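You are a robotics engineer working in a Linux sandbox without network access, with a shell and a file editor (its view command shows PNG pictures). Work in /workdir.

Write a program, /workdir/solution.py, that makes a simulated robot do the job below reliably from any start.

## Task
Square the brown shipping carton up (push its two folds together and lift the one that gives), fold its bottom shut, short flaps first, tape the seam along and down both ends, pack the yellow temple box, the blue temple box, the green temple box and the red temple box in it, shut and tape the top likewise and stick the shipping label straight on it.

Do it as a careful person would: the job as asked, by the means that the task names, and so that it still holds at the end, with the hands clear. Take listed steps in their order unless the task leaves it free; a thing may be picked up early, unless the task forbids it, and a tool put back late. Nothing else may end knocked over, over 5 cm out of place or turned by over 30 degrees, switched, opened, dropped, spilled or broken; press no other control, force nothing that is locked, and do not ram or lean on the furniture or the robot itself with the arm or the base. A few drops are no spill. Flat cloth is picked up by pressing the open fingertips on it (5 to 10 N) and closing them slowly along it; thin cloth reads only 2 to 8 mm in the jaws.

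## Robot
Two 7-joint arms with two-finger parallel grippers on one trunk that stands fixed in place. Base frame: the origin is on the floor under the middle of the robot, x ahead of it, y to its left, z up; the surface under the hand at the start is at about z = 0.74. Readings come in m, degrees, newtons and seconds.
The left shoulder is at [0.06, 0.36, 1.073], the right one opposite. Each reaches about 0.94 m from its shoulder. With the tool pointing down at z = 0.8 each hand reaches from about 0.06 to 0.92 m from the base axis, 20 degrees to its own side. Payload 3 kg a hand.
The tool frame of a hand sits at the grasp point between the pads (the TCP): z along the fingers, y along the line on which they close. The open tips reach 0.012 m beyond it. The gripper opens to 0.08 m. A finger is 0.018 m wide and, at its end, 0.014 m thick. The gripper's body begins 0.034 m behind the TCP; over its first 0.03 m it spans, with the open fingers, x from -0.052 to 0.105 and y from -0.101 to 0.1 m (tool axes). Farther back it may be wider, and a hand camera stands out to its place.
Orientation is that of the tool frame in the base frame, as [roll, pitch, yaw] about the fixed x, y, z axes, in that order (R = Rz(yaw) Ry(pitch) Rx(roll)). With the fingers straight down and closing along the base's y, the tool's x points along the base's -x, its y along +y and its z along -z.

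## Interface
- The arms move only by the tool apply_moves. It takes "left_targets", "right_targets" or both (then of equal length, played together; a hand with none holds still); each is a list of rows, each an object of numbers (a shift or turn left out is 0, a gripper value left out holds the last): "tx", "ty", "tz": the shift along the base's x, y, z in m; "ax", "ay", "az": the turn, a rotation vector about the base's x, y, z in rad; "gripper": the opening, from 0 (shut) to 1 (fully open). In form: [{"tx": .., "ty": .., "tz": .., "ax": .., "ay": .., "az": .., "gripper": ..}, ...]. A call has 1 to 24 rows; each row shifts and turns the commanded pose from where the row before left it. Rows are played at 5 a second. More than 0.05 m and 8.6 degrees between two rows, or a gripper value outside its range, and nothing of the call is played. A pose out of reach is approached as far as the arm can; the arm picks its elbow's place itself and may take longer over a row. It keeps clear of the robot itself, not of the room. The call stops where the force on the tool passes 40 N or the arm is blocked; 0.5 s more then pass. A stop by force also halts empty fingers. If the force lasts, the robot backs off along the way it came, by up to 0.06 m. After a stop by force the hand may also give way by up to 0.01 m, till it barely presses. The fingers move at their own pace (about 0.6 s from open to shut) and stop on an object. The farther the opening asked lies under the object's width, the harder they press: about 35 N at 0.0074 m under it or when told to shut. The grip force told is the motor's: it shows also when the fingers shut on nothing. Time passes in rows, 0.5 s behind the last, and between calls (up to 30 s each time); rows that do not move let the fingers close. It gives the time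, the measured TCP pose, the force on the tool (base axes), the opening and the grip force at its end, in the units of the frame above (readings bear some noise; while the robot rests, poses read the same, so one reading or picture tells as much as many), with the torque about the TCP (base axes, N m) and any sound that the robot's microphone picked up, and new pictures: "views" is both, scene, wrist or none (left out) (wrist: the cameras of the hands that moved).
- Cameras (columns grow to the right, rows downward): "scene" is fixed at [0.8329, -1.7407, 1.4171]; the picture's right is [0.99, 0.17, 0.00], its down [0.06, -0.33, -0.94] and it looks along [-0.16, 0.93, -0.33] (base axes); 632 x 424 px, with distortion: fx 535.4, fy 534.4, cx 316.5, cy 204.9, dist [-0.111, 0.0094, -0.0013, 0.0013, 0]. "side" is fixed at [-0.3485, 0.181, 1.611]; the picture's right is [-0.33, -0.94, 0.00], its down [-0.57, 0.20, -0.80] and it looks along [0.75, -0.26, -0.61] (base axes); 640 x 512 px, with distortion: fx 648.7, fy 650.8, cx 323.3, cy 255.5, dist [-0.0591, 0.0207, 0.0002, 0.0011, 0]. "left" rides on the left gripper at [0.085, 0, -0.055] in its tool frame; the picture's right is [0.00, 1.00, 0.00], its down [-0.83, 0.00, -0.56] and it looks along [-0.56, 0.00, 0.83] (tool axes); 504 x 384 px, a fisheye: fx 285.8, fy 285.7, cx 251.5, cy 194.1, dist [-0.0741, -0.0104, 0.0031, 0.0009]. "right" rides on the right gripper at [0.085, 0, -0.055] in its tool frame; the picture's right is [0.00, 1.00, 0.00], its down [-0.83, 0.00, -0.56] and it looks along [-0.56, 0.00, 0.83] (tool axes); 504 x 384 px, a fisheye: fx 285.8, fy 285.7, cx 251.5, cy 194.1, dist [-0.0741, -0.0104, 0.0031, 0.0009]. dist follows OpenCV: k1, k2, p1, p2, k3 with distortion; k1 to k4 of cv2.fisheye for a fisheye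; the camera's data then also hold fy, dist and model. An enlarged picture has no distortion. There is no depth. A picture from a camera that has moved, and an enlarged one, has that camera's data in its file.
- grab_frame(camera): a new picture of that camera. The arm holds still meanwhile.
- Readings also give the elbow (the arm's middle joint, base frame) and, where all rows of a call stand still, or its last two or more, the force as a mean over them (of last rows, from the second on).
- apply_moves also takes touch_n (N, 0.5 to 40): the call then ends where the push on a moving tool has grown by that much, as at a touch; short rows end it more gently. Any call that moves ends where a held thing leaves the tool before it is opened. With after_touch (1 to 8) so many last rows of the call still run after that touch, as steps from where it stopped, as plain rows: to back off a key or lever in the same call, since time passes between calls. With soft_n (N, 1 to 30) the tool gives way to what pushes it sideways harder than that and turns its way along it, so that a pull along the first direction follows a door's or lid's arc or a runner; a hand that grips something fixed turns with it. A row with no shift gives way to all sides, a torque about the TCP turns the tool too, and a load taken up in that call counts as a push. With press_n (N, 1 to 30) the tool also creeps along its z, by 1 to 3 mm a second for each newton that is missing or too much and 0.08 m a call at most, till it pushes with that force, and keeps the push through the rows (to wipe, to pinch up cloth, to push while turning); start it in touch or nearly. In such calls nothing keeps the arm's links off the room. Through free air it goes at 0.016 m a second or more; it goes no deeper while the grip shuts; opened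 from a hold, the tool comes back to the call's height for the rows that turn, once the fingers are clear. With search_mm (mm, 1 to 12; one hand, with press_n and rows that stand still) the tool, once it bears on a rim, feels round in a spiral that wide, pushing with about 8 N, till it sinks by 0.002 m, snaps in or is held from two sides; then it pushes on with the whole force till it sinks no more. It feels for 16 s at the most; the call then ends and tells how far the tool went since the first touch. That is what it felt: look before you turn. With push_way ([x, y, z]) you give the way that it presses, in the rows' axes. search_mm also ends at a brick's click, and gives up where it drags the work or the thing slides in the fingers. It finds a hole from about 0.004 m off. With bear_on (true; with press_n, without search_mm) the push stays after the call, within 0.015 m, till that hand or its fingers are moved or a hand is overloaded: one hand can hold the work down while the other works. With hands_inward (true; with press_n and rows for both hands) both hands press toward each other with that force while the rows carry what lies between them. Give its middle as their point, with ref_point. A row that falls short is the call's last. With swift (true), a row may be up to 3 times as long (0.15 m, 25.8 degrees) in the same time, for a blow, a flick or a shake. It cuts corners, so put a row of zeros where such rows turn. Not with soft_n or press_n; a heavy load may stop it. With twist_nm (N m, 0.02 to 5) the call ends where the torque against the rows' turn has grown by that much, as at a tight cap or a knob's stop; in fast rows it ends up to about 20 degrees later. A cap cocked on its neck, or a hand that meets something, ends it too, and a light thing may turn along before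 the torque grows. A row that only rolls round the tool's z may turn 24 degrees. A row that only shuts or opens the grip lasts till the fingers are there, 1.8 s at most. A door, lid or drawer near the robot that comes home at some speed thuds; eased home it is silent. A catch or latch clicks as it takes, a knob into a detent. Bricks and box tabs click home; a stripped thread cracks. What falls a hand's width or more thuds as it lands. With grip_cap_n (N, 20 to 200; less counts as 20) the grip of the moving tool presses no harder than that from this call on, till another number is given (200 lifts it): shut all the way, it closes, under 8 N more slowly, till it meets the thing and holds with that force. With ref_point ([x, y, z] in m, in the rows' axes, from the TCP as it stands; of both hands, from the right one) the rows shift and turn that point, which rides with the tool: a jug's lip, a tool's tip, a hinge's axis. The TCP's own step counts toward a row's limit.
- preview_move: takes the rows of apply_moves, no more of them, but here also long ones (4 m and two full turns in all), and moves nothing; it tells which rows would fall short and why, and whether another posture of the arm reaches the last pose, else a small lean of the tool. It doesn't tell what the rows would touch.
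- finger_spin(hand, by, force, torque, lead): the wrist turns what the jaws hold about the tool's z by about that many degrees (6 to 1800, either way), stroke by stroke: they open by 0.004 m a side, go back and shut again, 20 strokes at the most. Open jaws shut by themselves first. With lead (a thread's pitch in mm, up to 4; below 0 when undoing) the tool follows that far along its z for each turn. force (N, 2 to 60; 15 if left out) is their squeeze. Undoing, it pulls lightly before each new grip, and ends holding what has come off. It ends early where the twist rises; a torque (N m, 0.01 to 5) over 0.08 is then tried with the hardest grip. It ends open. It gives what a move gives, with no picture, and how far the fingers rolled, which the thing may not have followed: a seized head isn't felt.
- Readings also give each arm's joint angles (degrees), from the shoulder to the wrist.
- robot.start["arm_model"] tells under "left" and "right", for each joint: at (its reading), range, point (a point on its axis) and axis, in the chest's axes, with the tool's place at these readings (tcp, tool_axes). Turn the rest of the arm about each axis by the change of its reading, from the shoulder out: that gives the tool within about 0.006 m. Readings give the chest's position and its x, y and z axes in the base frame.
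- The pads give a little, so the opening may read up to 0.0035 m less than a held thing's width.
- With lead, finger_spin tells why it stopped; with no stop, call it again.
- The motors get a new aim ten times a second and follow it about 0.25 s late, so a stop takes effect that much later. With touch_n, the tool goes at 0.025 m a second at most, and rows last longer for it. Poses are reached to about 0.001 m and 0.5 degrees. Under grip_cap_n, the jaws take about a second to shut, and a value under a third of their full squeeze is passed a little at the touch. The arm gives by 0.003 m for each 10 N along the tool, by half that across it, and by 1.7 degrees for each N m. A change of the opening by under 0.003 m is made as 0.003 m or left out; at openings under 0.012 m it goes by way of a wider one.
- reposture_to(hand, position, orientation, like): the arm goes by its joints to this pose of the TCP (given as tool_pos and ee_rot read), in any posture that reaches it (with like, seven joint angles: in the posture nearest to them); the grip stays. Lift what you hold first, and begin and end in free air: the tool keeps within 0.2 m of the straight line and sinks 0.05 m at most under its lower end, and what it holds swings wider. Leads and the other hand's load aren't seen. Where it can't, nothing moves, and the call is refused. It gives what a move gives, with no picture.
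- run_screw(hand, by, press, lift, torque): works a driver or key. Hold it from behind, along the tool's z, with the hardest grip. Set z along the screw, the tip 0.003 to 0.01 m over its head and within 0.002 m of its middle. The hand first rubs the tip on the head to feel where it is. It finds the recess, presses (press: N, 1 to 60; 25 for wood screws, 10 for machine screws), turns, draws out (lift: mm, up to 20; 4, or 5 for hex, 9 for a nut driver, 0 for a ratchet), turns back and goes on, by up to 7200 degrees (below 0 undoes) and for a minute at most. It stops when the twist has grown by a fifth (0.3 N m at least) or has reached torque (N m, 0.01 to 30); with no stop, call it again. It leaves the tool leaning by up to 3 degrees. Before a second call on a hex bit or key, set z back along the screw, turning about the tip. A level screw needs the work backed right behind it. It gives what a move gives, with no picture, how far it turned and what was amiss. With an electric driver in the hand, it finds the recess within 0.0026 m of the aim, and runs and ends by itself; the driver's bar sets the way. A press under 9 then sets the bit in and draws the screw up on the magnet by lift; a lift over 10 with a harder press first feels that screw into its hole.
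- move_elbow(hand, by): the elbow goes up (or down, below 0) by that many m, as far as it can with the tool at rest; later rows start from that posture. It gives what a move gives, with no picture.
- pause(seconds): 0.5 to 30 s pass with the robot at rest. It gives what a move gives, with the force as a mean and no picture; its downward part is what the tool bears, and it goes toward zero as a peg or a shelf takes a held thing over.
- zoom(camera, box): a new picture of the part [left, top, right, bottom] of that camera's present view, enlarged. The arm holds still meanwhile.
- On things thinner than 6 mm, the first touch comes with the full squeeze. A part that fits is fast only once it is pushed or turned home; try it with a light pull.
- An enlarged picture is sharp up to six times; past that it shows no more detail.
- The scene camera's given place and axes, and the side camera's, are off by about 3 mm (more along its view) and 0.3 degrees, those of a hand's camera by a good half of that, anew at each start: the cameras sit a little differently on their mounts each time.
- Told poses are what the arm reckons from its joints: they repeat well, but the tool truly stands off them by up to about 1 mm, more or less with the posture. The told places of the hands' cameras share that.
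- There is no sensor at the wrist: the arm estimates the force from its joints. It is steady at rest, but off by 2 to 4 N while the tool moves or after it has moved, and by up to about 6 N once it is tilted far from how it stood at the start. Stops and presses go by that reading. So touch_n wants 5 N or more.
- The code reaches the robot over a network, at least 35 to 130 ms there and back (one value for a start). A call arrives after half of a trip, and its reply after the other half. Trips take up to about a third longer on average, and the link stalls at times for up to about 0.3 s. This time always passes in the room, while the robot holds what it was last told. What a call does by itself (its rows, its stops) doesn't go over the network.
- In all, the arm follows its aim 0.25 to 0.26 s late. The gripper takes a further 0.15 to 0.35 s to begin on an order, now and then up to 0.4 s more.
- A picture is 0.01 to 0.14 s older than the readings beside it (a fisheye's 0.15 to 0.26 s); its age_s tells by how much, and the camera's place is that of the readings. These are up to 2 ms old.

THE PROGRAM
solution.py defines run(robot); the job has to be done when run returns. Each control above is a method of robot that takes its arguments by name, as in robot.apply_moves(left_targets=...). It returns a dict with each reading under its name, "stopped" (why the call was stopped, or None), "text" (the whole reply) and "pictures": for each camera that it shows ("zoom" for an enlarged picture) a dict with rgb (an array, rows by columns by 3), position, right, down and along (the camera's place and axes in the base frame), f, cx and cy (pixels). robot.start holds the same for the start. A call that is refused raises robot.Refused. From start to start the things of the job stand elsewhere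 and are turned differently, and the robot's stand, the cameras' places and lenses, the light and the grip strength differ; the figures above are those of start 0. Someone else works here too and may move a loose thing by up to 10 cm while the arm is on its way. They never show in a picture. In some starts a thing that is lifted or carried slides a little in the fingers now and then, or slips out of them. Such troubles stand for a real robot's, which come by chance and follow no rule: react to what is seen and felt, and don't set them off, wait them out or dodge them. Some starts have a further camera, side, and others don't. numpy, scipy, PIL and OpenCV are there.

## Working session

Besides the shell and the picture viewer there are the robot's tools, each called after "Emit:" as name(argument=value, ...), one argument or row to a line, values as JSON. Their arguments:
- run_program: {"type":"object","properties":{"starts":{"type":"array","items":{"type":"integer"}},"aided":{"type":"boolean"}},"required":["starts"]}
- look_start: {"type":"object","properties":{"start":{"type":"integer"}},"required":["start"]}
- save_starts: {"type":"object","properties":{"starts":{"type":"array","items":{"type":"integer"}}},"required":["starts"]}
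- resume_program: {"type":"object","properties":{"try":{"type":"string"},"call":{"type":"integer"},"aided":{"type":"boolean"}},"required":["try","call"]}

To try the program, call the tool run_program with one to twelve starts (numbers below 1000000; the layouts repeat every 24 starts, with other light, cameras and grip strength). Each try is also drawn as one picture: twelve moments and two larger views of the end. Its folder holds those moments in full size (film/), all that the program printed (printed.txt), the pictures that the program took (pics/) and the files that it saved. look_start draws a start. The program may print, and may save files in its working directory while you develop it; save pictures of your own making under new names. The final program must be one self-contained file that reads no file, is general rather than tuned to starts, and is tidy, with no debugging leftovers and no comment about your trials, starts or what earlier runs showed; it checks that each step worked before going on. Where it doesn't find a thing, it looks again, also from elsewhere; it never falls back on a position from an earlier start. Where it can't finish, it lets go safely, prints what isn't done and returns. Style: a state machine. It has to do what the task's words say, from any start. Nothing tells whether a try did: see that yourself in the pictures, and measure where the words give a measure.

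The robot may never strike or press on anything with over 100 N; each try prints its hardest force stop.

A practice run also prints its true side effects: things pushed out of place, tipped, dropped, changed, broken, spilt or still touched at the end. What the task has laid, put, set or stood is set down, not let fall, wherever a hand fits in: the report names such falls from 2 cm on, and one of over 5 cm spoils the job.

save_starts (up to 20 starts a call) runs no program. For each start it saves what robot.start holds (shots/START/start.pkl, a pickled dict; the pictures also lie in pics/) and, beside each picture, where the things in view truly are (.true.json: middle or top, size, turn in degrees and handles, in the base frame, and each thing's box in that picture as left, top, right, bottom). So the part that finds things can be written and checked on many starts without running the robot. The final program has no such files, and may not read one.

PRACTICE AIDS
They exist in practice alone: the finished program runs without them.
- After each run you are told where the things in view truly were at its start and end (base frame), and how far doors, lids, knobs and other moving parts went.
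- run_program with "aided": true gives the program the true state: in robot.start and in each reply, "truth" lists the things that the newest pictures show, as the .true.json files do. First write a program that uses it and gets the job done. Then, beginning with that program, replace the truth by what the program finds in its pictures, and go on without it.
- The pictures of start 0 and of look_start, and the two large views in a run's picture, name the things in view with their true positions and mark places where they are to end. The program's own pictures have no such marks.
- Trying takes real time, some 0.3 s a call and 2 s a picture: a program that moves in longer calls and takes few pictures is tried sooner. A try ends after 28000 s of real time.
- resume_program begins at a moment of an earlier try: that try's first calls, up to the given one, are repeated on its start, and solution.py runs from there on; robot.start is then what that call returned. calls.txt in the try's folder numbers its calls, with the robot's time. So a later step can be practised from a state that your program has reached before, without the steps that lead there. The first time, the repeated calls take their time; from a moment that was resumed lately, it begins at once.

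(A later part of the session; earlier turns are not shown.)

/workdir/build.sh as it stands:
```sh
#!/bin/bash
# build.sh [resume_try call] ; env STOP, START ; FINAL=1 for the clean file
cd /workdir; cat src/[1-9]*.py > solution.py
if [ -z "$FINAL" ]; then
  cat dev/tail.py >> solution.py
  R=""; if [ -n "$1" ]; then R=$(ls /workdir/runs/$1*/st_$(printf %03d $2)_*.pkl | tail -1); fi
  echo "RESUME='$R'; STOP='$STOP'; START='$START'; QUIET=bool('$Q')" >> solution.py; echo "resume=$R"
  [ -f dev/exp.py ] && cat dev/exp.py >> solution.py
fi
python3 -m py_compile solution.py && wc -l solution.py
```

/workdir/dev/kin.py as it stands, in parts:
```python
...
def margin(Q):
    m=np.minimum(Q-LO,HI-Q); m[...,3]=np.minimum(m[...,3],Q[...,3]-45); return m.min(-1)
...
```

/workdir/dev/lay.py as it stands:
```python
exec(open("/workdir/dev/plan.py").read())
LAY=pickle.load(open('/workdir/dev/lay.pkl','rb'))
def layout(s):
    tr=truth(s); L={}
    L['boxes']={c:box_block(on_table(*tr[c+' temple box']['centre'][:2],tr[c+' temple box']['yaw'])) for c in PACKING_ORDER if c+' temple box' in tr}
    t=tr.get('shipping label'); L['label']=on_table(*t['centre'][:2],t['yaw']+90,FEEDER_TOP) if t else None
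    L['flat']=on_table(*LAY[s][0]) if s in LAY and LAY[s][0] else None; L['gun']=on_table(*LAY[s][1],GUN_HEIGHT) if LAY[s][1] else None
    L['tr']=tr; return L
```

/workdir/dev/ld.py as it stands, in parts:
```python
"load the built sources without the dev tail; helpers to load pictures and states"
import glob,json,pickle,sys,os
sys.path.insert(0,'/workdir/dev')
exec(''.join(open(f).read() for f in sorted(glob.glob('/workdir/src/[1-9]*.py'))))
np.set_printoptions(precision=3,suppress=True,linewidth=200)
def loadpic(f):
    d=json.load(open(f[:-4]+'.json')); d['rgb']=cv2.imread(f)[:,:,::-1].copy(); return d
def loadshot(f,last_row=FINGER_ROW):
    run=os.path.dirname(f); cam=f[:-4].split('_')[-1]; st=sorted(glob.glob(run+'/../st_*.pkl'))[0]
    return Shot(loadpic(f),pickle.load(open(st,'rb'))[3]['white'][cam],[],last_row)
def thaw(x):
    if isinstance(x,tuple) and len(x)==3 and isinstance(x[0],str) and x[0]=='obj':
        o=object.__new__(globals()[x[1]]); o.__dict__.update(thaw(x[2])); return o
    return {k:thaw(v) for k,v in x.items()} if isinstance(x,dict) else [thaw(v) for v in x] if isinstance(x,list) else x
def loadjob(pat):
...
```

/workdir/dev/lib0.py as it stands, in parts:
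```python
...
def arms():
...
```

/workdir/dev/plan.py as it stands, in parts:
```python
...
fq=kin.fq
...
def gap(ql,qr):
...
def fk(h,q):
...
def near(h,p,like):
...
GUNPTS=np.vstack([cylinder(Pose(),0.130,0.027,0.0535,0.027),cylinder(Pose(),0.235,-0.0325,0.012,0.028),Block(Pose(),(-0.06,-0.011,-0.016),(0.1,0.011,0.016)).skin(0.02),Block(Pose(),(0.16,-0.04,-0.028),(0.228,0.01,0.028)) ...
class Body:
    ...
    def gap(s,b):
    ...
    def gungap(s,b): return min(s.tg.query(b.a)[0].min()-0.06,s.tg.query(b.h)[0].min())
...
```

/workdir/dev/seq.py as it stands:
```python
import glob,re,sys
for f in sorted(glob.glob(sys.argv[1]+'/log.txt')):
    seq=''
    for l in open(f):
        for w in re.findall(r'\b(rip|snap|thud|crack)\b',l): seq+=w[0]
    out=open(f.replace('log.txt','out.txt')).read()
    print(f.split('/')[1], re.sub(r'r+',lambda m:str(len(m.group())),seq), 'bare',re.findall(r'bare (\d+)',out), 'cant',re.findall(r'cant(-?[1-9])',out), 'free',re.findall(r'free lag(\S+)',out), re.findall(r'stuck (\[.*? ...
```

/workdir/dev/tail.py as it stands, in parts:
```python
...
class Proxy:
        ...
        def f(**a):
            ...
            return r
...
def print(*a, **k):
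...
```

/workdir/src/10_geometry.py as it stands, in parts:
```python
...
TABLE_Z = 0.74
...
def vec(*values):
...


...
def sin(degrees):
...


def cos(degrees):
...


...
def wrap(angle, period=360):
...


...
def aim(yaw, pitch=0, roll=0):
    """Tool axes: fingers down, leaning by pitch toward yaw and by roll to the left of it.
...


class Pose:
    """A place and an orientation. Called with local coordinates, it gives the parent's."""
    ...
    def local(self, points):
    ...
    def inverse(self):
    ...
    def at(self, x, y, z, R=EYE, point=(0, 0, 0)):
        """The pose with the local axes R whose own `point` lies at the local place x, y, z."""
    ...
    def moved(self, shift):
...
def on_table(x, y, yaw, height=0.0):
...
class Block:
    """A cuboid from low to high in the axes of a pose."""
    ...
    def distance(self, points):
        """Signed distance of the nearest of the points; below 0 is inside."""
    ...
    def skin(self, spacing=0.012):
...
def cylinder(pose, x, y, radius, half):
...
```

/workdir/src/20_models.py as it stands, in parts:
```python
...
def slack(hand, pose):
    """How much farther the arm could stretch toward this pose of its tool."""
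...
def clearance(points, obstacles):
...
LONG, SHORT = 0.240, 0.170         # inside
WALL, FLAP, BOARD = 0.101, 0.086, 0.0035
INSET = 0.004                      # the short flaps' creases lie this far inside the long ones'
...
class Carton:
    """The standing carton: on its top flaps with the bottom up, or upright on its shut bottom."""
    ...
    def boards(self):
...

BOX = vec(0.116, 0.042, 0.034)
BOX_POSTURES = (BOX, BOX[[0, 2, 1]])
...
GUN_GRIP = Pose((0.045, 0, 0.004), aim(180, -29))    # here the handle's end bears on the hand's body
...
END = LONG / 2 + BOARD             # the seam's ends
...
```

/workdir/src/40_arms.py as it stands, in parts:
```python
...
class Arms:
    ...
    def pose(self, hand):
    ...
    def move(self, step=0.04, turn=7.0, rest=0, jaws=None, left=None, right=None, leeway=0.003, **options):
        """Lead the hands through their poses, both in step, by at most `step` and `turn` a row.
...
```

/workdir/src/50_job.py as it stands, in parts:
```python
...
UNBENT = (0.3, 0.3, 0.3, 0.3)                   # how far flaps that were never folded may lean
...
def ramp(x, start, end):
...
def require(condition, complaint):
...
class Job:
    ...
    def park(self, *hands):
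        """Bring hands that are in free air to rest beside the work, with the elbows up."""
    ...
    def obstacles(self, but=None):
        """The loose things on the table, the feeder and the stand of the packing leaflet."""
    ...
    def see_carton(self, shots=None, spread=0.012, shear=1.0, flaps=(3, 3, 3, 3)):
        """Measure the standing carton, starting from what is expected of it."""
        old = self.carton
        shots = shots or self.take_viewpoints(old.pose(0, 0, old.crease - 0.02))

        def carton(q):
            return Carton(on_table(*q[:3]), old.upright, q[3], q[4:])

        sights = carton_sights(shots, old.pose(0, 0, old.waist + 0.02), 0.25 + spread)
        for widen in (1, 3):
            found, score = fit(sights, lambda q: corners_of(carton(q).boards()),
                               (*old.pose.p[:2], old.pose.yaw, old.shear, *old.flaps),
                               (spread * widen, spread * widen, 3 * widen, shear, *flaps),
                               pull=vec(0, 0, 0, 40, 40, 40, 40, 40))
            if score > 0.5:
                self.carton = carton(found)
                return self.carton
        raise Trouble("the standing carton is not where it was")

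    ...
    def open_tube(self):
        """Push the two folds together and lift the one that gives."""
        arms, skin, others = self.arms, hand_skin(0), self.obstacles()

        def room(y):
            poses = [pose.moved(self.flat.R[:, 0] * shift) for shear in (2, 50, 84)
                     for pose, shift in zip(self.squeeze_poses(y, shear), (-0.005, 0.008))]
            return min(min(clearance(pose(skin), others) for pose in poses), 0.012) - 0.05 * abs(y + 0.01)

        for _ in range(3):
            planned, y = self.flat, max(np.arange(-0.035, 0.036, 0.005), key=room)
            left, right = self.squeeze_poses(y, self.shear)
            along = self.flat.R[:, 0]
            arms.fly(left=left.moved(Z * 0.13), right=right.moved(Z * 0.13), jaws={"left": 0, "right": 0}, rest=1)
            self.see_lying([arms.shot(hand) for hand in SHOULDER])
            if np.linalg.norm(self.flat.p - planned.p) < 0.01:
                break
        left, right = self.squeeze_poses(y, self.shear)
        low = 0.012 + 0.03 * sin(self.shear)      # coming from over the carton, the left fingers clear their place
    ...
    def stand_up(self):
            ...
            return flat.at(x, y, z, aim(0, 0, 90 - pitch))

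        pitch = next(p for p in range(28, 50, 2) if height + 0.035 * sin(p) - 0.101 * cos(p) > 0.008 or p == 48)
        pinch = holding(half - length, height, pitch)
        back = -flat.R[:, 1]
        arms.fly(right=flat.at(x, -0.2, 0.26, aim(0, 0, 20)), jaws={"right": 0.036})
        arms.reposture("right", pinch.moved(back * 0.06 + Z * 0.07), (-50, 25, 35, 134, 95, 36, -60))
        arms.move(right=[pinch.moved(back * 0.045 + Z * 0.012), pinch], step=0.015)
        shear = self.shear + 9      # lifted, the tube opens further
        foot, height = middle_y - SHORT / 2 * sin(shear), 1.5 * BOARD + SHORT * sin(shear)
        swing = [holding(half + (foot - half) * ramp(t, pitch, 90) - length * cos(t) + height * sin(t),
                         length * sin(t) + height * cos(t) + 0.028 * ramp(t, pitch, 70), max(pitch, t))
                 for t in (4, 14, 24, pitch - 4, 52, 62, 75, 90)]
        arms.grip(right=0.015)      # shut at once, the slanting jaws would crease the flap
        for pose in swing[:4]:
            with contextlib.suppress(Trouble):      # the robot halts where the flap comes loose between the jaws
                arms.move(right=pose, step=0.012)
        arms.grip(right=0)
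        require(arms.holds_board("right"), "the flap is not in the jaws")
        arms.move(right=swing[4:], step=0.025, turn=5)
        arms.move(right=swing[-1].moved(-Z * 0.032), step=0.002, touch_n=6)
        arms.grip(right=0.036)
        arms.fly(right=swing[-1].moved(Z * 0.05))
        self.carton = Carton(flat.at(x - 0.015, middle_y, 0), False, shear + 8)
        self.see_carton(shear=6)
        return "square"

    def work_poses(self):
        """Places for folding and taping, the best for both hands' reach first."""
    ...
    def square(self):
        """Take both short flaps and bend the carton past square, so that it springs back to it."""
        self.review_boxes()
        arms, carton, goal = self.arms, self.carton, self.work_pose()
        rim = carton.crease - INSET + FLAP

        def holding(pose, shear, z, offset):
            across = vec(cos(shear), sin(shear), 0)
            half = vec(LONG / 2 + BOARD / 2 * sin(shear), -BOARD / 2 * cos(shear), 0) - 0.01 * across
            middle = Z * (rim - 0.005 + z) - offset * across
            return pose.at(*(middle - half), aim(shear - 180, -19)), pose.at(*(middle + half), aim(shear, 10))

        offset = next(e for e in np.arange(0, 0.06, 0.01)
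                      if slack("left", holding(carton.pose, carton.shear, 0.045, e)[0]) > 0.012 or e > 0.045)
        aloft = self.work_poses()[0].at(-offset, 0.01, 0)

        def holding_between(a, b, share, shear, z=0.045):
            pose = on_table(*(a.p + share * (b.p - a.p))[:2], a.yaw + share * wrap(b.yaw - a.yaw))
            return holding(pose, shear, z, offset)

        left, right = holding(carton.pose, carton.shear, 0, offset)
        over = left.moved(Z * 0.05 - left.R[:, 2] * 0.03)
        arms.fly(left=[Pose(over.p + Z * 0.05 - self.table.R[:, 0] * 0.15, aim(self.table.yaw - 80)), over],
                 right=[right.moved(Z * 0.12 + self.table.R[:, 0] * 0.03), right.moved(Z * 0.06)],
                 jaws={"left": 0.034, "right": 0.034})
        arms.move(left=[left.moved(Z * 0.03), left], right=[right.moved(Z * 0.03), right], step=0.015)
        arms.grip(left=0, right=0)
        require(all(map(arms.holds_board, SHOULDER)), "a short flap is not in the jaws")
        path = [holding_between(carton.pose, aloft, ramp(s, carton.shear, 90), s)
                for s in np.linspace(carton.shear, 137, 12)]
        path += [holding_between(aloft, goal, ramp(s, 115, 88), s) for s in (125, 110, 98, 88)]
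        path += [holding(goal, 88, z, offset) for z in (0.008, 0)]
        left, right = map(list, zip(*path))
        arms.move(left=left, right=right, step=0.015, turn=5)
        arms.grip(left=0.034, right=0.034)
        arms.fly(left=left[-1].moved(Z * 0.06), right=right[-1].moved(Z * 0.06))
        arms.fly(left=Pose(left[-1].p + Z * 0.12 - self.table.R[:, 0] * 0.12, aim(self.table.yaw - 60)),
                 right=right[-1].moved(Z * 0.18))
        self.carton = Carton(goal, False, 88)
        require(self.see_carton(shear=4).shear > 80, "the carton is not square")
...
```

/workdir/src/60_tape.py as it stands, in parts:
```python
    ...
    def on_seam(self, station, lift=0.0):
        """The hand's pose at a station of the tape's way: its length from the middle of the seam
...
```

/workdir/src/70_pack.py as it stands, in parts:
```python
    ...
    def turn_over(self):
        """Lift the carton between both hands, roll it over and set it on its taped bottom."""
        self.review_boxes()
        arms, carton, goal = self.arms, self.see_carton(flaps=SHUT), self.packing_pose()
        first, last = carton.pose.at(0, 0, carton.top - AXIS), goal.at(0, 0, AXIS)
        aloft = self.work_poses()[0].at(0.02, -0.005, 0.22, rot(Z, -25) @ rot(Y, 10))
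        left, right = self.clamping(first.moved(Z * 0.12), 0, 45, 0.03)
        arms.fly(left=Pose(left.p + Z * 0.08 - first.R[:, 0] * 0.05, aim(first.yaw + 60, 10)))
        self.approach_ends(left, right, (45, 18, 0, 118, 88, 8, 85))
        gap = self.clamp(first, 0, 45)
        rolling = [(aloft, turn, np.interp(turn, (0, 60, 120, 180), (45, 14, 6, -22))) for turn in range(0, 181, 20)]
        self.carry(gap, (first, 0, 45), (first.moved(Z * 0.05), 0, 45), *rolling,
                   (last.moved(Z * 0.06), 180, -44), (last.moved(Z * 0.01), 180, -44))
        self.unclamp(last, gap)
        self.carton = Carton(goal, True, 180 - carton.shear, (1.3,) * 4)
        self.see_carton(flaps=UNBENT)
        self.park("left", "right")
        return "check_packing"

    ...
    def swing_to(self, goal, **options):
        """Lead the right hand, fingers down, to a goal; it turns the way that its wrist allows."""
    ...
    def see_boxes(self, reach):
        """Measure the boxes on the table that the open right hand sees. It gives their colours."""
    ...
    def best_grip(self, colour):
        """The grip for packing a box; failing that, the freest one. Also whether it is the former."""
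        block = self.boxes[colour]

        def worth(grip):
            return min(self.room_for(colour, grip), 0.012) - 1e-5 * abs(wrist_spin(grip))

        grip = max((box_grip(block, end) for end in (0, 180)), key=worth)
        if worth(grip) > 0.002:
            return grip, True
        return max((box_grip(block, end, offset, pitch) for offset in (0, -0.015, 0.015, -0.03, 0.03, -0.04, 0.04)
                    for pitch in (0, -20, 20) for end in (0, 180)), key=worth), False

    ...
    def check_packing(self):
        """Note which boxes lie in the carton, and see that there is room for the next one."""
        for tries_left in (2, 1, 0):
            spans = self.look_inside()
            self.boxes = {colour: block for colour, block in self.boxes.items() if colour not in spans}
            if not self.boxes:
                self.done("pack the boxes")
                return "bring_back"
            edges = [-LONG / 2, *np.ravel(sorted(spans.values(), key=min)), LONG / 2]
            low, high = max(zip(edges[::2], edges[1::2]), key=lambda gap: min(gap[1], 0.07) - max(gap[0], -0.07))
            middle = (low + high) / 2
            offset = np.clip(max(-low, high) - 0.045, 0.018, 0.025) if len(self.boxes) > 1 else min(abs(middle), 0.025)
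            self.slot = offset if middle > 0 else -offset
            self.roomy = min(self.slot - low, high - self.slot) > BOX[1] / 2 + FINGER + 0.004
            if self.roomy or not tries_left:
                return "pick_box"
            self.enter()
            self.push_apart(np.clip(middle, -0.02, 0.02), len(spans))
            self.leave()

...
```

```bash
cd /workdir; cat > dev/s1.py <<'E'
exec(open('/workdir/dev/lay.py').read())
def holding(pose, shear, z, offset, rim, pl=-19, pr=10, ro=None):
    across = vec(cos(shear), sin(shear), 0)
    half = vec(LONG / 2 + BOARD / 2 * sin(shear), -BOARD / 2 * cos(shear), 0) - 0.01 * across
    middle = Z * (rim - 0.005 + z) - offset * across
    return pose.at(*(middle - half), aim(shear - 180, pl)), pose.at(*(middle + half), aim(shear, pr))
ql=np.array([52,54,15,43,-29,80,-102.]);qr=np.array([-42,23,40,101,-15,52,-8.])
a,b=Body('left',ql,0.034),Body('right',qr,0.034)
print(a.gap(b), a.ta.query(b.a)[0].min()-0.12,a.ta.query(b.h)[0].min()-0.06,a.th.query(b.a)[0].min()-0.06,a.th.query(b.h)[0].min())
print(fk('left',ql).p, fk('right',qr).p)
for s in range(24):
    L=layout(s); f=L['flat']
    if f is None: print(s,'none'); continue
    c=Carton(f.at(0.079,-0.02,0),False,40); rim=c.crease-INSET+FLAP
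    off=next(e for e in np.arange(0,0.06,0.01) if slack('left',holding(c.pose,40,0.045,e,rim)[0])>0.012 or e>0.045)
    l,r=holding(c.pose,40,0,off,rim)
    cl=[clearance(np.vstack([b.skin(0.02) for b in Carton(c.pose.at(-d,0,0),False,40).boards()]),list(L['boxes'].values())) for d in (0,.02,.04,.06)]
    print(s,T0.local(f.p)[:2].round(3),round(f.yaw),'off',off,'slack',round(slack('left',l),3),np.round(cl,3))
E
python3 dev/s1.py
```

```text
-0.012788917651919834 -0.012788917651919834 0.13536355802293554 -0.008573925583928187 0.06629797623277073
[ 0.5232 -0.2947  1.0428] [ 0.7296 -0.4312  1.0402]
0 [0.602 0.247] -34 off 0.0 slack 0.027 [0.144 0.126 0.107 0.088]
1 [0.635 0.3  ] -54 off 0.0 slack 0.022 [0.064 0.045 0.028 0.016]
2 [0.578 0.336] -45 off 0.0 slack 0.073 [ 0.057  0.037  0.017 -0.002]
3 [0.575 0.337] -45 off 0.0 slack 0.075 [ 0.058  0.038  0.018 -0.002]
4 [0.584 0.309] -51 off 0.0 slack 0.071 [ 0.041  0.021  0.001 -0.017]
5 [0.599 0.254] -36 off 0.0 slack 0.034 [0.089 0.076 0.063 0.051]
6 [0.652 0.284] -45 off 0.04 slack 0.025 [ 0.033  0.013  0.005 -0.007]
7 [0.576 0.338] -45 off 0.0 slack 0.075 [ 0.059  0.039  0.019 -0.001]
8 [0.627 0.29 ] -45 off 0.0 slack 0.021 [0.06 0.04 0.02 0.  ]
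9 [0.581 0.338] -59 off 0.0 slack 0.08 [0.054 0.042 0.024 0.004]
10 [0.576 0.34 ] -45 off 0.0 slack 0.074 [ 0.059  0.039  0.019 -0.001]
11 [0.602 0.246] -35 off 0.0 slack 0.029 [0.081 0.063 0.046 0.032]
12 [0.585 0.306] -34 off 0.0 slack 0.051 [0.085 0.066 0.047 0.027]
13 [0.574 0.237] -45 off 0.0 slack 0.068 [ 0.025  0.005 -0.013 -0.013]
14 [0.573 0.34 ] -45 off 0.0 slack 0.077 [ 0.056  0.036  0.016 -0.004]
15 [0.577 0.337] -45 off 0.0 slack 0.074 [ 0.059  0.039  0.019 -0.001]
16 [0.573 0.336] -45 off 0.0 slack 0.077 [ 0.056  0.036  0.016 -0.004]
17 [0.577 0.336] -45 off 0.0 slack 0.073 [ 0.06  0.04  0.02 -0.  ]
18 [0.575 0.34 ] -45 off 0.0 slack 0.076 [0.056 0.039 0.022 0.004]
19 [0.575 0.336] -45 off 0.0 slack 0.075 [ 0.058  0.038  0.018 -0.002]
20 [0.657 0.23 ] -30 off 0.05 slack -0.016 [0.142 0.124 0.107 0.091]
21 [0.575 0.339] -45 off 0.0 slack 0.075 [ 0.058  0.038  0.018 -0.002]
22 [0.577 0.278] -47 off 0.0 slack 0.071 [ 0.059  0.039  0.019 -0.   ]
23 [0.581 0.219] -31 off 0.0 slack 0.039 [0.061 0.042 0.024 0.014]
```

```bash
cd /workdir; grep -n -B12 -A8 TROUBLE runs/079_start5/out.txt | cut -c1-200; n=$(grep TROUBLE runs/079_start5/out.txt | head -1 | cut -d' ' -f1); sed -n "$((n-9)),$((n+1))p" runs/079_start5/log.txt | cut -c1-330; ls runs/079_start5 | grep -v "^fit\|^st_" | head
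```

```text
88-  286 held c[6 0 12] tilt7 s0.80 w42 true[6 -1 12]
89-  286 see d[-0 -0] y-81.8 sh92 fl[1 1 1 2] s0.78 err[-1 -1] -0.2 Fb90 Lb90 Lw88 Rb90 
90-293 check_packing t=618 real=685
91-  295 see d[0 1] y-81.6 sh92 fl[1 1 1 2] s0.69 err[-1 -2] -0.4 Kb90 Fb90 Lw88 Rb90 
92-  295 inside y[-120 -71] b[75 112] g[31 74] r[-38 4] | true y[-98 13 24]4 b[94 13 24]-0 g[52 14 24]-0 r[-20 14 22]-0
93-295 bring_back t=620 real=690
94-  298 see d[1 -0] y-82.6 sh92 fl[1 1 1 2] s0.78 err[-4 -2] 0.6 Kb90 Lw88 Rb90 
95-  313 see d[5 2] y-60.7 sh92 fl[1 1 1 2] s0.75 err[-3 -1] -0.3 Kb90 Lb90 Lw88 
96-313 fold_short_flaps t=658 real=722
97-  323 see d[-1 1] y-60.4 sh91 fl[-2 70 2 3] s0.77 err[-2 -1] -0.6 Kb90 Lb90 Lw88 Rt70 
98-  333 see d[1 -0] y-61.0 sh91 fl[-1 71 2 72] s0.75 err[-4 -1] -0.0 Kb90 Lb90 Lt68 Lw88 Rt70 
99-333 fold_long_flaps t=705 real=763
100:341 TROUBLE fold_long_flaps stopped in row 8 (right hand): the force on the tool passed its limit at 40 N (the readings are from after the stop); the commande ['fold_long_flaps:1015', 'move:656']
101-  341  Kb90 Fb90 Ft87 Lb90 Lt90 Lw88 Rt90  l[-107 41 121] F[-1 1 4] w0 e5 r[30 -63 200] F[1 0 -1] w10 e0
102-341 recover_folding t=726 real=779
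103-  347 see d[0 -3] y-60.4 sh91 fl[0 81 51 84] s0.86 err[-4 1] 0.4 Kb90 Ft51 Lb90 Lt89 Lw88 Rt86 
104-347 fold_short_flaps t=738 real=790
105-347 fold_long_flaps t=738 real=790
106-  361 see d[-1 2] y-60.2 sh92 fl[90 90 90 90] s0.84 err[-2 -1] 0.2 Kb90 Kt90 Fb90 Ft90 Lb90 Lt90 Lw88 Rb90 Rt90 
107-361 find_gun_home t=770 real=822
108-  363 gun y26 moved[-24 23 0] slack14 s0.59 
332 grab_frame t=None     | Kb90 Fb90 Lb90 Lt68 Lw88 Rt70  cart[-4 -1] -0.6
333 grab_frame t=None     | Kb90 Lb90 Lt68 Lw88 Rt70  cart[-4 -1] -0.6
334 apply_moves t=709.9 l[551 28 994] F[1 -2 -1] w0.0 q[43 6 -7 131 88 18 -106] r[591 -248 975] F[0 0 0] w79.7 q[-54 16 67 125 -19 51 -4]    | Kb90 Lb90 Lt68 Lw88 Rb90 Rt70  cart[-6 -1] -0.0
335 apply_moves t=711.5 r[591 -248 890] F[1 0 1] w79.7 q[-42 26 54 127 -32 43 5]    | Kb90 Lb90 Lt68 Lw88 Rb90 Rt70  cart[-6 -1] -0.0
336 apply_moves t=713.2 r[592 -248 850] F[1 -1 4] w79.7 q[-38 31 49 126 -38 40 9]    | Kb90 Fb90 Lt92 Lw88 Rb90 Rt93  cart[-6 -1] -0.0
337 apply_moves t=715.5 l[673 -79 914] F[-0 -0 -2] w0.0 q[43 38 -9 97 109 24 -120]    | Kb90 Fb90 Lt92 Lw88 Rb90 Rt93  cart[-6 -1] -0.0
338 apply_moves t=719.6 l[609 -116 859] F[-2 -2 6] w0.0 q[48 40 -8 99 128 23 -136]    | Kb90 Fb90 Ft90 Lb90 Lt92 Lw88 Rb90 Rt92  cart[-6 -2] 1.0
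339 apply_moves t=721.2 r[591 -248 975] F[0 -1 -1] w79.7 q[-54 16 67 125 -19 51 -4]    | Kb90 Fb90 Ft90 Lb90 Lt90 Lw88 Rb90 Rt90  cart[-6 -2] 1.0
340 apply_moves t=723.5 r[561 -299 947] F[-1 0 1] w0.0 q[-65 10 72 134 -15 44 -12]    | Kb90 Fb90 Ft90 Lb90 Lt90 Lw88 Rb90 Rt90  cart[-6 -2] 1.0
341 apply_moves t=725.7 r[584 -286 940] F[0 -0 -1] w10.1 q[-55 18 64 129 -22 46 -5]  stopped in row 8 (right hand): the force on the tool passed its limit at 40 N (the readings are from after the stop); the commanded pose is now the measured one  | Kb90 Fb90 Ft87 Lb90 Lt90 Lw88 Rt90  cart[-6 -2] 1.0
342 apply_moves t=729.0 l[598 -93 1094] F[2 -0 -1] w0.0 q[48 13 -6 111 84 16 -94] r[584 -286 1110] F[1 0 -1] w0.0 q[-64 -13 68 117 13 68 -31]    | Kb90 Fb90 Ft51 Lb90 Lt89 Lw88 Rt86  cart[-6 -2] 1.0
calls.txt
film
film.png
log.txt
out.txt
pics
printed.txt
solution.py
```

```bash
cd /workdir; python3 - <<'E'
import re
p='src/50_job.py'; s=open(p).read()
old=s[s.index("        shear = self.shear + 9      # lifted"):s.index("        arms.grip(right=0.015)")]
new='''        shear = self.shear + 9      # lifted, the tube opens further
        foot, height = middle_y - SHORT / 2 * sin(shear), 1.5 * BOARD + SHORT * sin(shear)
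        places = [Carton(flat.at(x - 0.015 - shift, middle_y, 0), False, shear + 8) for shift in np.arange(0, 0.1, 0.02)]
        places[1:] = [place for place in places[1:]
                      if min(clearance(board.skin(), self.obstacles()) for board in place.boards()) > 0.025]
        carton = next((place for place in places if slack("left", flap_grips(place.pose, place.shear)[0]) > 0.015), places[-1])
        swing = [holding(half + (foot - half) * ramp(t, pitch, 90) - length * cos(t) + height * sin(t),
                         length * sin(t) + height * cos(t) + 0.028 * ramp(t, pitch, 70), max(pitch, t))
                 .moved((carton.pose.p - places[0].pose.p) * ramp(t, 55, 90))
                 for t in (4, 14, 24, pitch - 4, 52, 62, 75, 90)]
'''
s=s.replace(old,new)
s=s.replace('''        self.carton = Carton(flat.at(x - 0.015, middle_y, 0), False, shear + 8)
        self.see_carton(shear=6)''','''        self.carton = carton
        self.see_carton(shear=6)''')
old=s[s.index("        rim = carton.crease - INSET + FLAP\n"):s.index("        over = left.moved(Z * 0.05 - left.R")]
new='''        offset = next(e for e in np.arange(0, 0.06, 0.01)
                      if slack("left", flap_grips(carton.pose, carton.shear, 0.045, e)[0]) > 0.012 or e > 0.045)
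        aloft = self.work_poses()[0].at(-offset, 0.01, 0)

        def holding_between(a, b, share, shear):
            pose = on_table(*(a.p + share * (b.p - a.p))[:2], a.yaw + share * wrap(b.yaw - a.yaw))
            return flap_grips(pose, shear, 0.045, offset)

        left, right = flap_grips(carton.pose, carton.shear, 0, offset)
'''
s=s.replace(old,new)
s=s.replace("path += [holding(goal, 88, z, offset) for z in (0.008, 0)]","path += [flap_grips(goal, 88, z, offset) for z in (0.008, 0)]")
open(p,'w').write(s)
p='src/20_models.py'; s=open(p).read()
s=s.replace('''BOX = vec(0.116''','''def flap_grips(pose, shear, lift=0.0, offset=0.0):
    """Both hands at the rims of the short flaps of a carton that stands bottom up."""
    across = vec(cos(shear), sin(shear), 0)
    half = vec(LONG / 2 + BOARD / 2 * sin(shear), -BOARD / 2 * cos(shear), 0) - 0.01 * across
    middle = Z * (WALL + 2 * FLAP - INSET - 0.005 + lift) - offset * across
    return pose.at(*(middle - half), aim(shear - 180, -19)), pose.at(*(middle + half), aim(shear, 10))


BOX = vec(0.116''',1)
open(p,'w').write(s)
p='src/70_pack.py'; s=open(p).read()
old=s[s.index("        for _ in range(3):\n            planned = self.boxes[colour].pose"):s.index("        block = self.boxes[colour]\n        arms.move(right=grip.moved(Z * 0.03)")]
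new='''        for tries_left in (2, 1, 0):
            planned = self.boxes[colour].pose
            self.swing_to(self.best_grip(colour)[0].moved(Z * 0.1))
            require(colour in self.see_boxes(0.18), f"the {colour} box has gone")
            grip, final = self.best_grip(colour)
            still = np.linalg.norm(self.boxes[colour].pose.p - planned.p) < 0.012
            require(still or tries_left, f"the {colour} box keeps moving")
            if still and (grip.R * arms.target["right"].R).sum() > 2.7:
                break
        else:
            self.swing_to(grip.moved(Z * 0.1))
'''
s=s.replace(old,new)
s=s.replace('''        self.see_carton(flaps=UNBENT)
        return "fold_short_flaps"''','''        self.see_carton(flaps=UNBENT)
        self.park("left", "right")
        return "fold_short_flaps"''')
open(p,'w').write(s)
E
sed -n '/def square/,/arms.grip(left=0, right=0)/p' src/50_job.py; cat dev/w3.py; python3 dev/seq.py 'runs/079*' | cut -c1-250; Q=1 ./build.sh
```

```text
    def square(self):
        """Take both short flaps and bend the carton past square, so that it springs back to it."""
        self.review_boxes()
        arms, carton, goal = self.arms, self.carton, self.work_pose()
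        offset = next(e for e in np.arange(0, 0.06, 0.01)
                      if slack("left", flap_grips(carton.pose, carton.shear, 0.045, e)[0]) > 0.012 or e > 0.045)
        aloft = self.work_poses()[0].at(-offset, 0.01, 0)

        def holding_between(a, b, share, shear):
            pose = on_table(*(a.p + share * (b.p - a.p))[:2], a.yaw + share * wrap(b.yaw - a.yaw))
            return flap_grips(pose, shear, 0.045, offset)

        left, right = flap_grips(carton.pose, carton.shear, 0, offset)
        over = left.moved(Z * 0.05 - left.R[:, 2] * 0.03)
        arms.fly(left=[Pose(over.p + Z * 0.05 - self.table.R[:, 0] * 0.15, aim(self.table.yaw - 80)), over],
                 right=[right.moved(Z * 0.12 + self.table.R[:, 0] * 0.03), right.moved(Z * 0.06)],
                 jaws={"left": 0.034, "right": 0.034})
        arms.move(left=[left.moved(Z * 0.03), left], right=[right.moved(Z * 0.03), right], step=0.015)
        arms.grip(left=0, right=0)
"w3.py run... : the carton's left wall and top, rectified from the left camera's picture at take_label and turn_over"
exec(open("/workdir/dev/ld.py").read())
rows=[]
for run in sys.argv[1:]:
    row=[]
    for state,nxt in (('turn_over',None),('take_label','lay_label')):
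        st=glob.glob(f'runs/{run}/st_*_{state}.pkl')
        if not st: row.append(np.zeros((300,260,3),np.uint8)); continue
        j=loadjob(sorted(st)[0]); c=j.carton; best=None
        for f in sorted(glob.glob(f'runs/{run}/pics/*_left.json')):
            d=json.load(open(f)); want=looking_at(c.pose(0,0,c.crease-0.02),0.46,aim(j.table.yaw,25))(CAMERA)
            e=np.linalg.norm(np.array(d['position'])-want)
            if e<0.012: best=f
        if not best: row.append(np.zeros((300,260,3),np.uint8)); continue
        sh=loadshot(best[:-5]+'.png',384)
        y,s=np.meshgrid(np.linspace(0.1,-0.1,260),np.linspace(-0.12,0.11,300))
        P=np.dstack([-END-np.minimum(s,0),y,c.top-np.maximum(s,0)])
        im=sh.colours_at(c.pose(P))[0][:,:,::-1].astype(np.uint8).copy(); im=cv2.convertScaleAbs(im,alpha=1.5)
        for k in range(0,101,20): r=int((k/1000+0.12)/0.23*300); cv2.line(im,(0,r),(15,r),(0,255,255))
        cv2.putText(im,run[4:]+' '+state[:4],(5,15),0,0.5,(0,255,255)); row.append(im)
    rows.append(np.vstack(row))
cv2.imwrite('/tmp/m.png',np.hstack(rows))
079_start20  bare [] cant [] free [] []
079_start3 17s18s1s2s1s bare ['0', '0'] cant ['2'] free ['-0.4', '0.3', '-0.2', '1.1', '0.9'] ['[18 40] 0.1']
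079_start4 18st16s1s7s1s bare ['0', '0'] cant ['2'] free ['-0.0', '0.8', '-0.4', '-0.3', '2.6'] ['[15 42] 0.1']
079_start5 18s18s bare ['0', '0'] cant [] free ['0.6', '1.0', '0.5', '-0.2'] ['[22 43] -0.0']
079_start7 18s18s1s2s1s bare ['0', '0'] cant ['2'] free ['-0.1', '1.1', '0.6', '0.8', '0.8'] ['[14 43] -0.1']
079_start8 17s17s bare ['0', '0'] cant [] free ['-0.1', '1.1', '0.3', '-1.4'] ['[15 44] 0.7']
resume=
2046 solution.py
```

```bash
cd /workdir; python3 dev/w3.py 079_start3 079_start4 079_start7 079_start5 079_start8; for s in 3 4 7; do grep -n "lay -\|bear -\|free\|inhand" runs/079_start$s/out.txt | tail -16 | cut -c1-150; echo; done
```

```text
116:  375 inhand d[1 0 0] piv-0.0 s0.52 w22.0 grip22 err h[-1 0 0] c[-1 -0 -1]
119:    381 free lag-0.2 F0.1 cant0
120:  382 inhand d[1 -0 0] piv-0.0 s0.55 w22.0 grip22 err h[0 -0 1] c[-1 -1 -1]
132:  405-407 lay -10..-10 depth7.8 w22.5 q[-82 71 88 133 -123 22 53] cart[1 -0] -0.2 r
133:  410-418 lay -114..-114 depth6.5 w22.0 q[-72 67 97 144 -136 46 69] cart[1 -0] -0.2 rrrr
135:    423 free lag1.1 F-1.2 cant0
136:  424 inhand d[3 0 0] piv-0.0 s0.31 w22.0 grip22 err h[1 0 0] c[0 -1 0]
137:    428 bear -128 lag4.8 F5.0 d8.3
138:    430 bear -142 lag4.9 F6.0 d10.1
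139:    432 bear -156 lag5.0 F5.6 d11.2
140:    435 free lag0.9 F1.5 cant2
141:  436 inhand d[4 -0 0] piv-0.0 s0.30 w22.5 grip22 err h[1 2 -1] c[1 -3 0]
142:    441 bear -142 lag4.5 F6.6 d10.8
143:    445 bear -156 lag5.3 F6.4 d14.6
144:  425-446 lay -170..-170 depth14.6 w23.4 q[-5 46 59 141 -145 98 68] cart[1 -0] -0.2 rrrsrsrrsr
147:  457 inhand d[1 0 -0] piv0.0 s0.53 w22.0 grip22 err h[-1 -0 1] c[-1 -1 -2]

44:  145-152 lay -186..-186 depth5.4 w22.0 q[-69 -22 134 144 -111 64 85] cart[-1 -2] -0.0 rrr
47:  163 inhand d[1 0 0] piv0.0 s0.57 w22.0 grip22 err h[1 -1 0] c[0 -1 -2]
121:  386 inhand d[0 0 0] piv0.0 s0.55 w22.0 grip22 err h[1 -0 1] c[0 -1 -1]
124:    392 free lag-0.4 F-0.2 cant0
125:  393 inhand d[1 -0 0] piv0.0 s0.60 w22.0 grip22 err h[1 0 1] c[1 -1 -1]
137:  431-435 lay -10..-10 depth23.1 w28.1 q[-90 77 87 140 -124 22 47] cart[-1 -1] -0.1 r
138:    453 free lag-0.3 F-2.4 cant2
139:  454 inhand d[1 0 0] piv-0.0 s0.63 w22.0 grip21 err h[1 0 -1] c[1 -0 1]
140:  438-461 lay -114..-114 depth3.8 w22.0 q[-82 77 98 154 -138 48 63] cart[-1 -1] -0.1 rrrsrsrrrr
142:    466 free lag2.6 F1.0 cant0
143:  467 inhand d[1 0 0] piv-0.0 s0.52 w22.0 grip22 err h[1 0 -1] c[0 -1 1]
144:    473 bear -128 lag6.5 F7.0 d10.4
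145:    475 bear -142 lag6.9 F5.5 d11.3
146:    477 bear -156 lag6.9 F6.5 d12.5
147:  468-478 lay -170..-170 depth12.5 w22.6 q[-9 48 64 147 -143 104 68] cart[-0 0] -0.1 rrrsr
150:  489 inhand d[1 0 0] piv-0.0 s0.55 w22.0 grip22 err h[1 -0 0] c[0 -1 -2]

122:  384 inhand d[1 0 -0] piv-0.0 s0.55 w22.0 grip26 err h[2 -0 1] c[2 -1 -2]
125:    390 free lag0.6 F2.3 cant0
126:  391 inhand d[2 -0 0] piv0.0 s0.60 w22.0 grip25 err h[4 2 1] c[4 1 -1]
138:  410-412 lay -10..-10 depth2.5 w22.0 q[-82 69 88 132 -121 20 53] cart[-1 -0] -0.6 r
139:  415-422 lay -114..-114 depth2.5 w22.0 q[-72 66 97 143 -135 43 68] cart[-1 -0] -0.6 rrrrr
141:    427 free lag0.8 F2.4 cant0
142:  428 inhand d[1 -0 -0] piv0.0 s0.55 w22.0 grip26 err h[2 -1 -1] c[1 -1 -2]
143:    431 bear -128 lag5.1 F8.9 d5.4
144:    433 bear -142 lag5.1 F8.4 d6.5
145:    435 bear -156 lag4.6 F6.4 d7.4
146:    438 free lag0.8 F2.4 cant2
147:  439 inhand d[1 0 -0] piv-0.0 s0.58 w22.3 grip25 err h[2 1 -1] c[2 -3 -1]
148:    443 bear -142 lag4.9 F8.8 d7.3
149:    445 bear -156 lag4.8 F8.5 d8.3
150:  429-446 lay -170..-170 depth8.3 w22.6 q[-4 46 59 141 -145 98 68] cart[-1 -0] -0.6 rrrsrsrrsr
153:  457 inhand d[1 0 0] piv0.0 s0.55 w22.0 grip25 err h[2 -1 1] c[1 -2 -3]
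```

View /tmp/m.png

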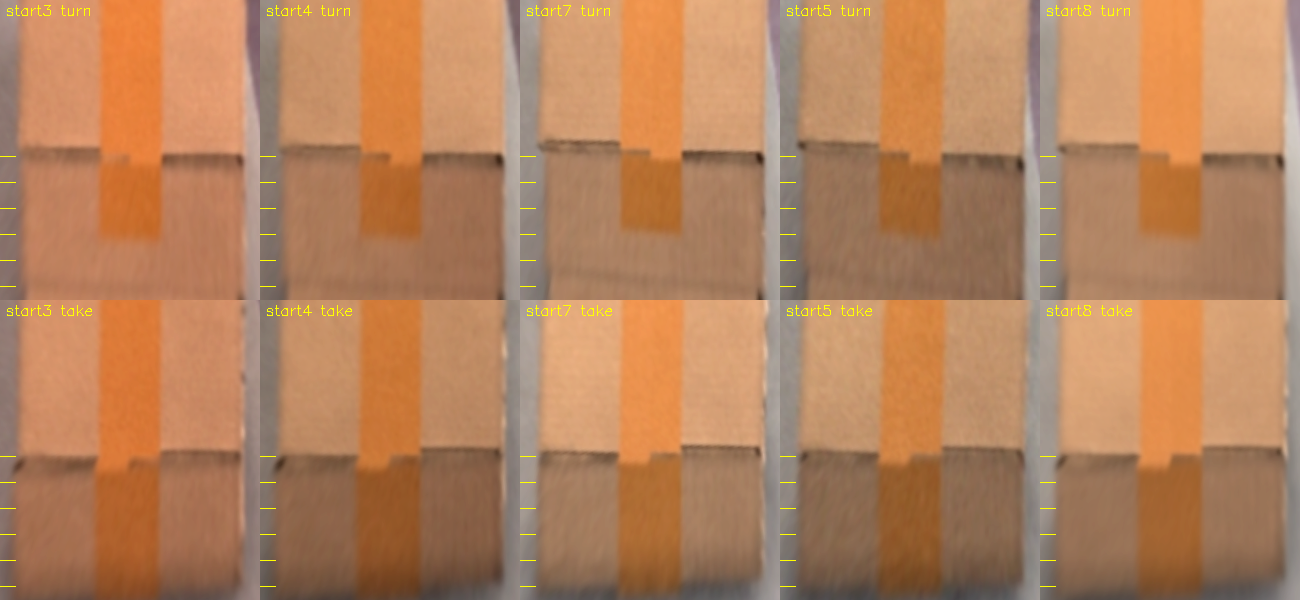

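```bash
cd /workdir; cat dev/g11.py; cat dev/kin.py | head -40; grep -n "tape_right_end" -A4 runs/079_start7/out.txt | cut -c1-200 | tail -5; ls runs/079_start7/st_* | tail -14
```

```text
exec(open("/workdir/dev/ld.py").read())
def can(gun, margin): return slack("right", gun @ GUN_GRIP) > margin and wrap(gun.yaw - bearing(gun.p - SHOULDER["right"])) < 48 - 400 * margin
for u,v in ((1.02,.26),(1.07,.26),(1.12,.21),(1.115,.26),(1.125,.265)):
    g=on_table(*(rot(Z,-45)@vec(u,v,0))[:2],54.5,GUN_HEIGHT); print('gun',u,v,g.p)
    def touching(turn, yaw, gap=0.0, pitch=40, x=-0.046, z=0.004, roll=0):
        place = g.at(*GUN_PIVOT, rot(Z, turn), GUN_PIVOT)(x, -(0.013 + gap), z)
        return Pose(place + rot(Z, yaw) @ Y * STROKE / 2, aim(yaw, pitch,roll))
    for pitch in (40,50,55,60,65):
        print('  pitch',pitch,[int(slack('right',touching(0,g.yaw-d,0.007,pitch))*1000) for d in (20,30,40,50,60)], 'x-.054 z.01', [int(slack('right',touching(0,g.yaw-d,0.005,pitch,-0.054,0.01))*1000) for d in (20,30,40,50,60)], 'low', int(1000*(touching(0,g.yaw-40,0.007,pitch)(hand_skin(STROKE))[:,2].min()-TABLE_Z)))
    for a in (-20,-30,-40,-50,-60):
        s=g.at(*GUN_PIVOT, rot(Z, a), GUN_PIVOT)
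        print('  swing',a,'grip',int(slack('right',s@GUN_GRIP)*1000),'rear',[int(slack('right',s.at(-0.045,0,0.004,aim(0,p)))*1000) for p in (20,30,40)],'mid moved',int(np.linalg.norm(s(GUN_MIDDLE)-g(GUN_MIDDLE))*1000))
print(GUN_GRIP.R)
from lib0 import *
LO=A(-164,-99,-164,6,-164,-33,-209); HI=A(164,99,164,174,164,179,119)
SH={'right':A(0.06,-0.36,1.073),'left':A(0.06,0.36,1.073)}
MIR=np.diag([1.,-1,1])
def Rzs(a):
    c,s=np.cos(a),np.sin(a); o,l=np.zeros_like(a),np.ones_like(a)
    return np.stack([c,-s,o,s,c,o,o,o,l],-1).reshape(a.shape+(3,3))
def Rys(a):
    c,s=np.cos(a),np.sin(a); o,l=np.zeros_like(a),np.ones_like(a)
    return np.stack([c,o,s,o,l,o,-s,o,c],-1).reshape(a.shape+(3,3))
def chain(h,q):
    "points: shoulder, upper, elbow, fore, wrist, o7, tcp; R"
    q=np.radians(np.atleast_2d(A(q))); R=Rzs(q[:,0])@Rys(q[:,1]); P=[np.zeros((len(q),3))]
    P.append(R@A(0,0,.316)); R=R@Rzs(q[:,2]); P.append(P[-1]+R@A(.0825,0,0)); R=R@Rys(q[:,3])
    P.append(P[-1]+R@A(-.0825,0,0.08)); P.append(P[-1]+R@A(0,0,.304)); R=R@Rzs(q[:,4])@Rys(q[:,5])
    P.append(P[-1]+R@A(-.088,0,0)); R=R@Rzs(q[:,6]); P.append(P[-1]+R@A(0,0,.207))
    P=np.stack(P,1)
    if h=='left': P=P@MIR; R=MIR@R@MIR
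    return P+SH[h],R
def iks(h,p,R,n=330,flip=False):
    "all postures (degrees) within the joint ranges"
    d=A(p)-SH[h]
    if h=='left': d=MIR@d; R=MIR@R@MIR
    q7=np.radians(np.linspace(LO[6],HI[6],n)); R6=R@Rzs(-q7)
    W=d-0.207*R[:,2]+0.088*R6[:,:,0]
    a,b=np.hypot(.0825,.316),np.hypot(.0825,.384)
    c=((W**2).sum(1)-a*a-b*b)/(2*a*b); ok=np.abs(c)<1
    q4=np.arccos(np.clip(c,-1,1))+np.arctan2(.0825,.316)+np.arctan2(.0825,.384)
    w4=Rys(-q4)@A(.0825,0,.316)+A(-.0825,0,.384)
    e=np.einsum('nji,nj->ni',R6,W); r=np.hypot(e[:,0],e[:,2]); ok&=np.abs(w4[:,2])<r
    out=[]
    for s in(1,-1):
        q6=-np.arctan2(e[:,0],e[:,2])+s*np.arccos(np.clip(w4[:,2]/r,-1,1))
        q5=np.arctan2(-e[:,1]*np.sign(w4[:,0]),(e[:,0]*np.cos(q6)+e[:,2]*np.sin(q6))*np.sign(w4[:,0]))
        R3=R6@Rys(-q6)@Rzs(-q5)@Rys(-q4)
        q2=np.arccos(np.clip(R3[:,2,2],-1,1)); q1=np.arctan2(R3[:,1,2],R3[:,0,2]); q3=np.arctan2(R3[:,2,1],-R3[:,2,0])
        for f in(0,1):
            Q=np.column_stack([q1+f*np.pi,q2*(1-2*f),q3+f*np.pi,q4,q5,q6,q7])
            Q[:,:6]=(Q[:,:6]+np.pi)%(2*np.pi)-np.pi
            Q=np.degrees(Q[ok]); out.append(Q[((Q>LO)&(Q<HI)).all(1)])
124:388 tape_right_end t=786 real=856
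125-    390 free lag0.6 F2.3 cant0
126-  391 inhand d[2 -0 0] piv0.0 s0.60 w22.0 grip25 err h[4 2 1] c[4 1 -1]
127-    392 bear 170 lag4.0 F6.5 d0.0
128-    393 bear 154 lag3.9 F2.9 d0.0
runs/079_start7/st_376_find_gun_home.pkl
runs/079_start7/st_378_take_gun.pkl
runs/079_start7/st_384_bring_gun.pkl
runs/079_start7/st_388_tape_right_end.pkl
runs/079_start7/st_397_tape_seam.pkl
runs/079_start7/st_422_tape_left_end.pkl
runs/079_start7/st_450_return_gun.pkl
runs/079_start7/st_456_lay_gun_down.pkl
runs/079_start7/st_462_check_tape.pkl
runs/079_start7/st_467_tidy_gun.pkl
runs/079_start7/st_475_take_label.pkl
runs/079_start7/st_493_lay_label.pkl
runs/079_start7/st_504_press_label.pkl
runs/079_start7/st_522_None.pkl
```

```bash
cd /workdir; cat > dev/g12b.py <<'E'
exec(open('/workdir/dev/plan.py').read())
exec(open('/workdir/dev/ld.py').read())
j=loadjob('runs/079_start7/st_422_*.pkl'); j.grip=GUN_GRIP
ql=None
import re
for l in open('runs/079_start7/log.txt'):
    if l.startswith('425 '): print(l[:200]); ql=np.array(re.search(r'q\[([^\]]*)\]',l).group(1).split(),float)
L=Body('left',ql,0)
for side,sws,like in ((-1,(70,74,78,82),(-4,46,59,141,-145,98,68)),(1,(-50,-55,-60,-64),(-80,55,80,100,25,42,-30))):
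  for sw in sws:
    for tail in (0.047,0.055,0.06):
        p=j.on_seam((side*(END+tail),90*side,sw),-0.005); g=p@GUN_GRIP.inverse()
        q=near('right',p,np.array(like)); B=Body('right',q,0.022,GUN_GRIP.local(GUNPTS))
        roll=j.carton.pose.local(g(cylinder(Pose(),0.130,0.027,0.0535,0.027)))
        wall=Block(j.carton.pose,(-END,-.09,0),(END,.09,j.carton.top))
        print(side,sw,tail,'hand z',round((B.h[:,2].min()-TABLE_Z)*1000),'arm z',round((B.a[:,2].min()-TABLE_Z-0.055)*1000),'roll-carton',round(1000*wall.distance(g(cylinder(Pose(),0.130,0.027,0.0535,0.027)))),'blade',round(1000*wall.distance(g([(0.2237,-0.0062+0.0124,0)]))),'gap',round(B.gap(L)*1000),round(B.gungap(L)*1000),fq(q),round(kin.margin(q[None])[0]))
E
python3 dev/g12b.py
```

```text
425 apply_moves t=855.9 l[654 -141 860] F[-7 6 16] w0.0 q[34 53 2 72 36 52 -167]    | Kb90 Kt90 Fb90 Ft90 Lb90 Lt90 Lw88 Rt90  cart[-1 -0] -0.6

-1 70 0.047 hand z 57 arm z 127 roll-carton 43 blade 4 gap 69 43 [-7 45 62 140 -141 95 69] 23
-1 70 0.055 hand z 49 arm z 119 roll-carton 39 blade 4 gap 75 43 [-7 47 62 140 -142 96 69] 22
-1 70 0.06 hand z 44 arm z 114 roll-carton 37 blade 4 gap 79 43 [-6 47 61 140 -143 97 69] 21
-1 74 0.047 hand z 43 arm z 110 roll-carton 46 blade 7 gap 85 48 [-3 47 59 139 -142 99 67] 22
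-1 74 0.055 hand z 35 arm z 102 roll-carton 42 blade 7 gap 90 49 [-2 48 58 139 -143 100 67] 21
-1 74 0.06 hand z 30 arm z 97 roll-carton 41 blade 7 gap 94 49 [-2 49 58 138 -144 100 67] 20
-1 78 0.047 hand z 30 arm z 92 roll-carton 49 blade 10 gap 100 54 [0 50 57 138 -144 103 64] 20
-1 78 0.055 hand z 22 arm z 84 roll-carton 46 blade 10 gap 100 55 [2 50 55 137 -144 103 65] 20
-1 78 0.06 hand z 17 arm z 79 roll-carton 45 blade 10 gap 99 56 [2 51 55 137 -144 103 65] 20
-1 82 0.047 hand z 17 arm z 74 roll-carton 52 blade 13 gap 98 55 [4 51 54 136 -145 106 62] 19
-1 82 0.055 hand z 9 arm z 66 roll-carton 50 blade 13 gap 96 59 [6 52 52 135 -144 105 63] 20
-1 82 0.06 hand z 4 arm z 61 roll-carton 49 blade 13 gap 94 62 [6 53 52 135 -145 106 63] 19
1 -50 0.047 hand z 73 arm z 153 roll-carton 71 blade 41 gap 229 162 [-72 75 67 98 16 32 -52] 24
1 -50 0.055 hand z 65 arm z 145 roll-carton 71 blade 41 gap 228 168 [-72 76 67 97 15 32 -52] 23
1 -50 0.06 hand z 60 arm z 140 roll-carton 71 blade 41 gap 227 172 [-71 76 67 97 16 32 -53] 23
1 -55 0.047 hand z 54 arm z 133 roll-carton 73 blade 38 gap 240 162 [-71 78 66 94 17 36 -50] 21
1 -55 0.055 hand z 46 arm z 125 roll-carton 73 blade 38 gap 240 168 [-71 79 66 93 16 36 -50] 20
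1 -55 0.06 hand z 41 arm z 120 roll-carton 73 blade 38 gap 239 172 [-70 79 65 93 17 36 -51] 20
1 -60 0.047 hand z 34 arm z 111 roll-carton 73 blade 36 gap 251 162 [-69 80 65 90 19 40 -48] 19
1 -60 0.055 hand z 26 arm z 103 roll-carton 73 blade 36 gap 251 168 [-69 81 65 89 17 40 -48] 18
1 -60 0.06 hand z 21 arm z 98 roll-carton 73 blade 36 gap 251 172 [-69 81 64 89 19 40 -49] 18
1 -64 0.047 hand z 18 arm z 94 roll-carton 73 blade 34 gap 260 162 [-68 82 64 86 19 43 -46] 17
1 -64 0.055 hand z 10 arm z 86 roll-carton 73 blade 34 gap 260 168 [-68 84 64 86 18 43 -46] 15
1 -64 0.06 hand z 5 arm z 81 roll-carton 73 blade 34 gap 260 172 [-68 83 64 85 19 43 -47] 16
```

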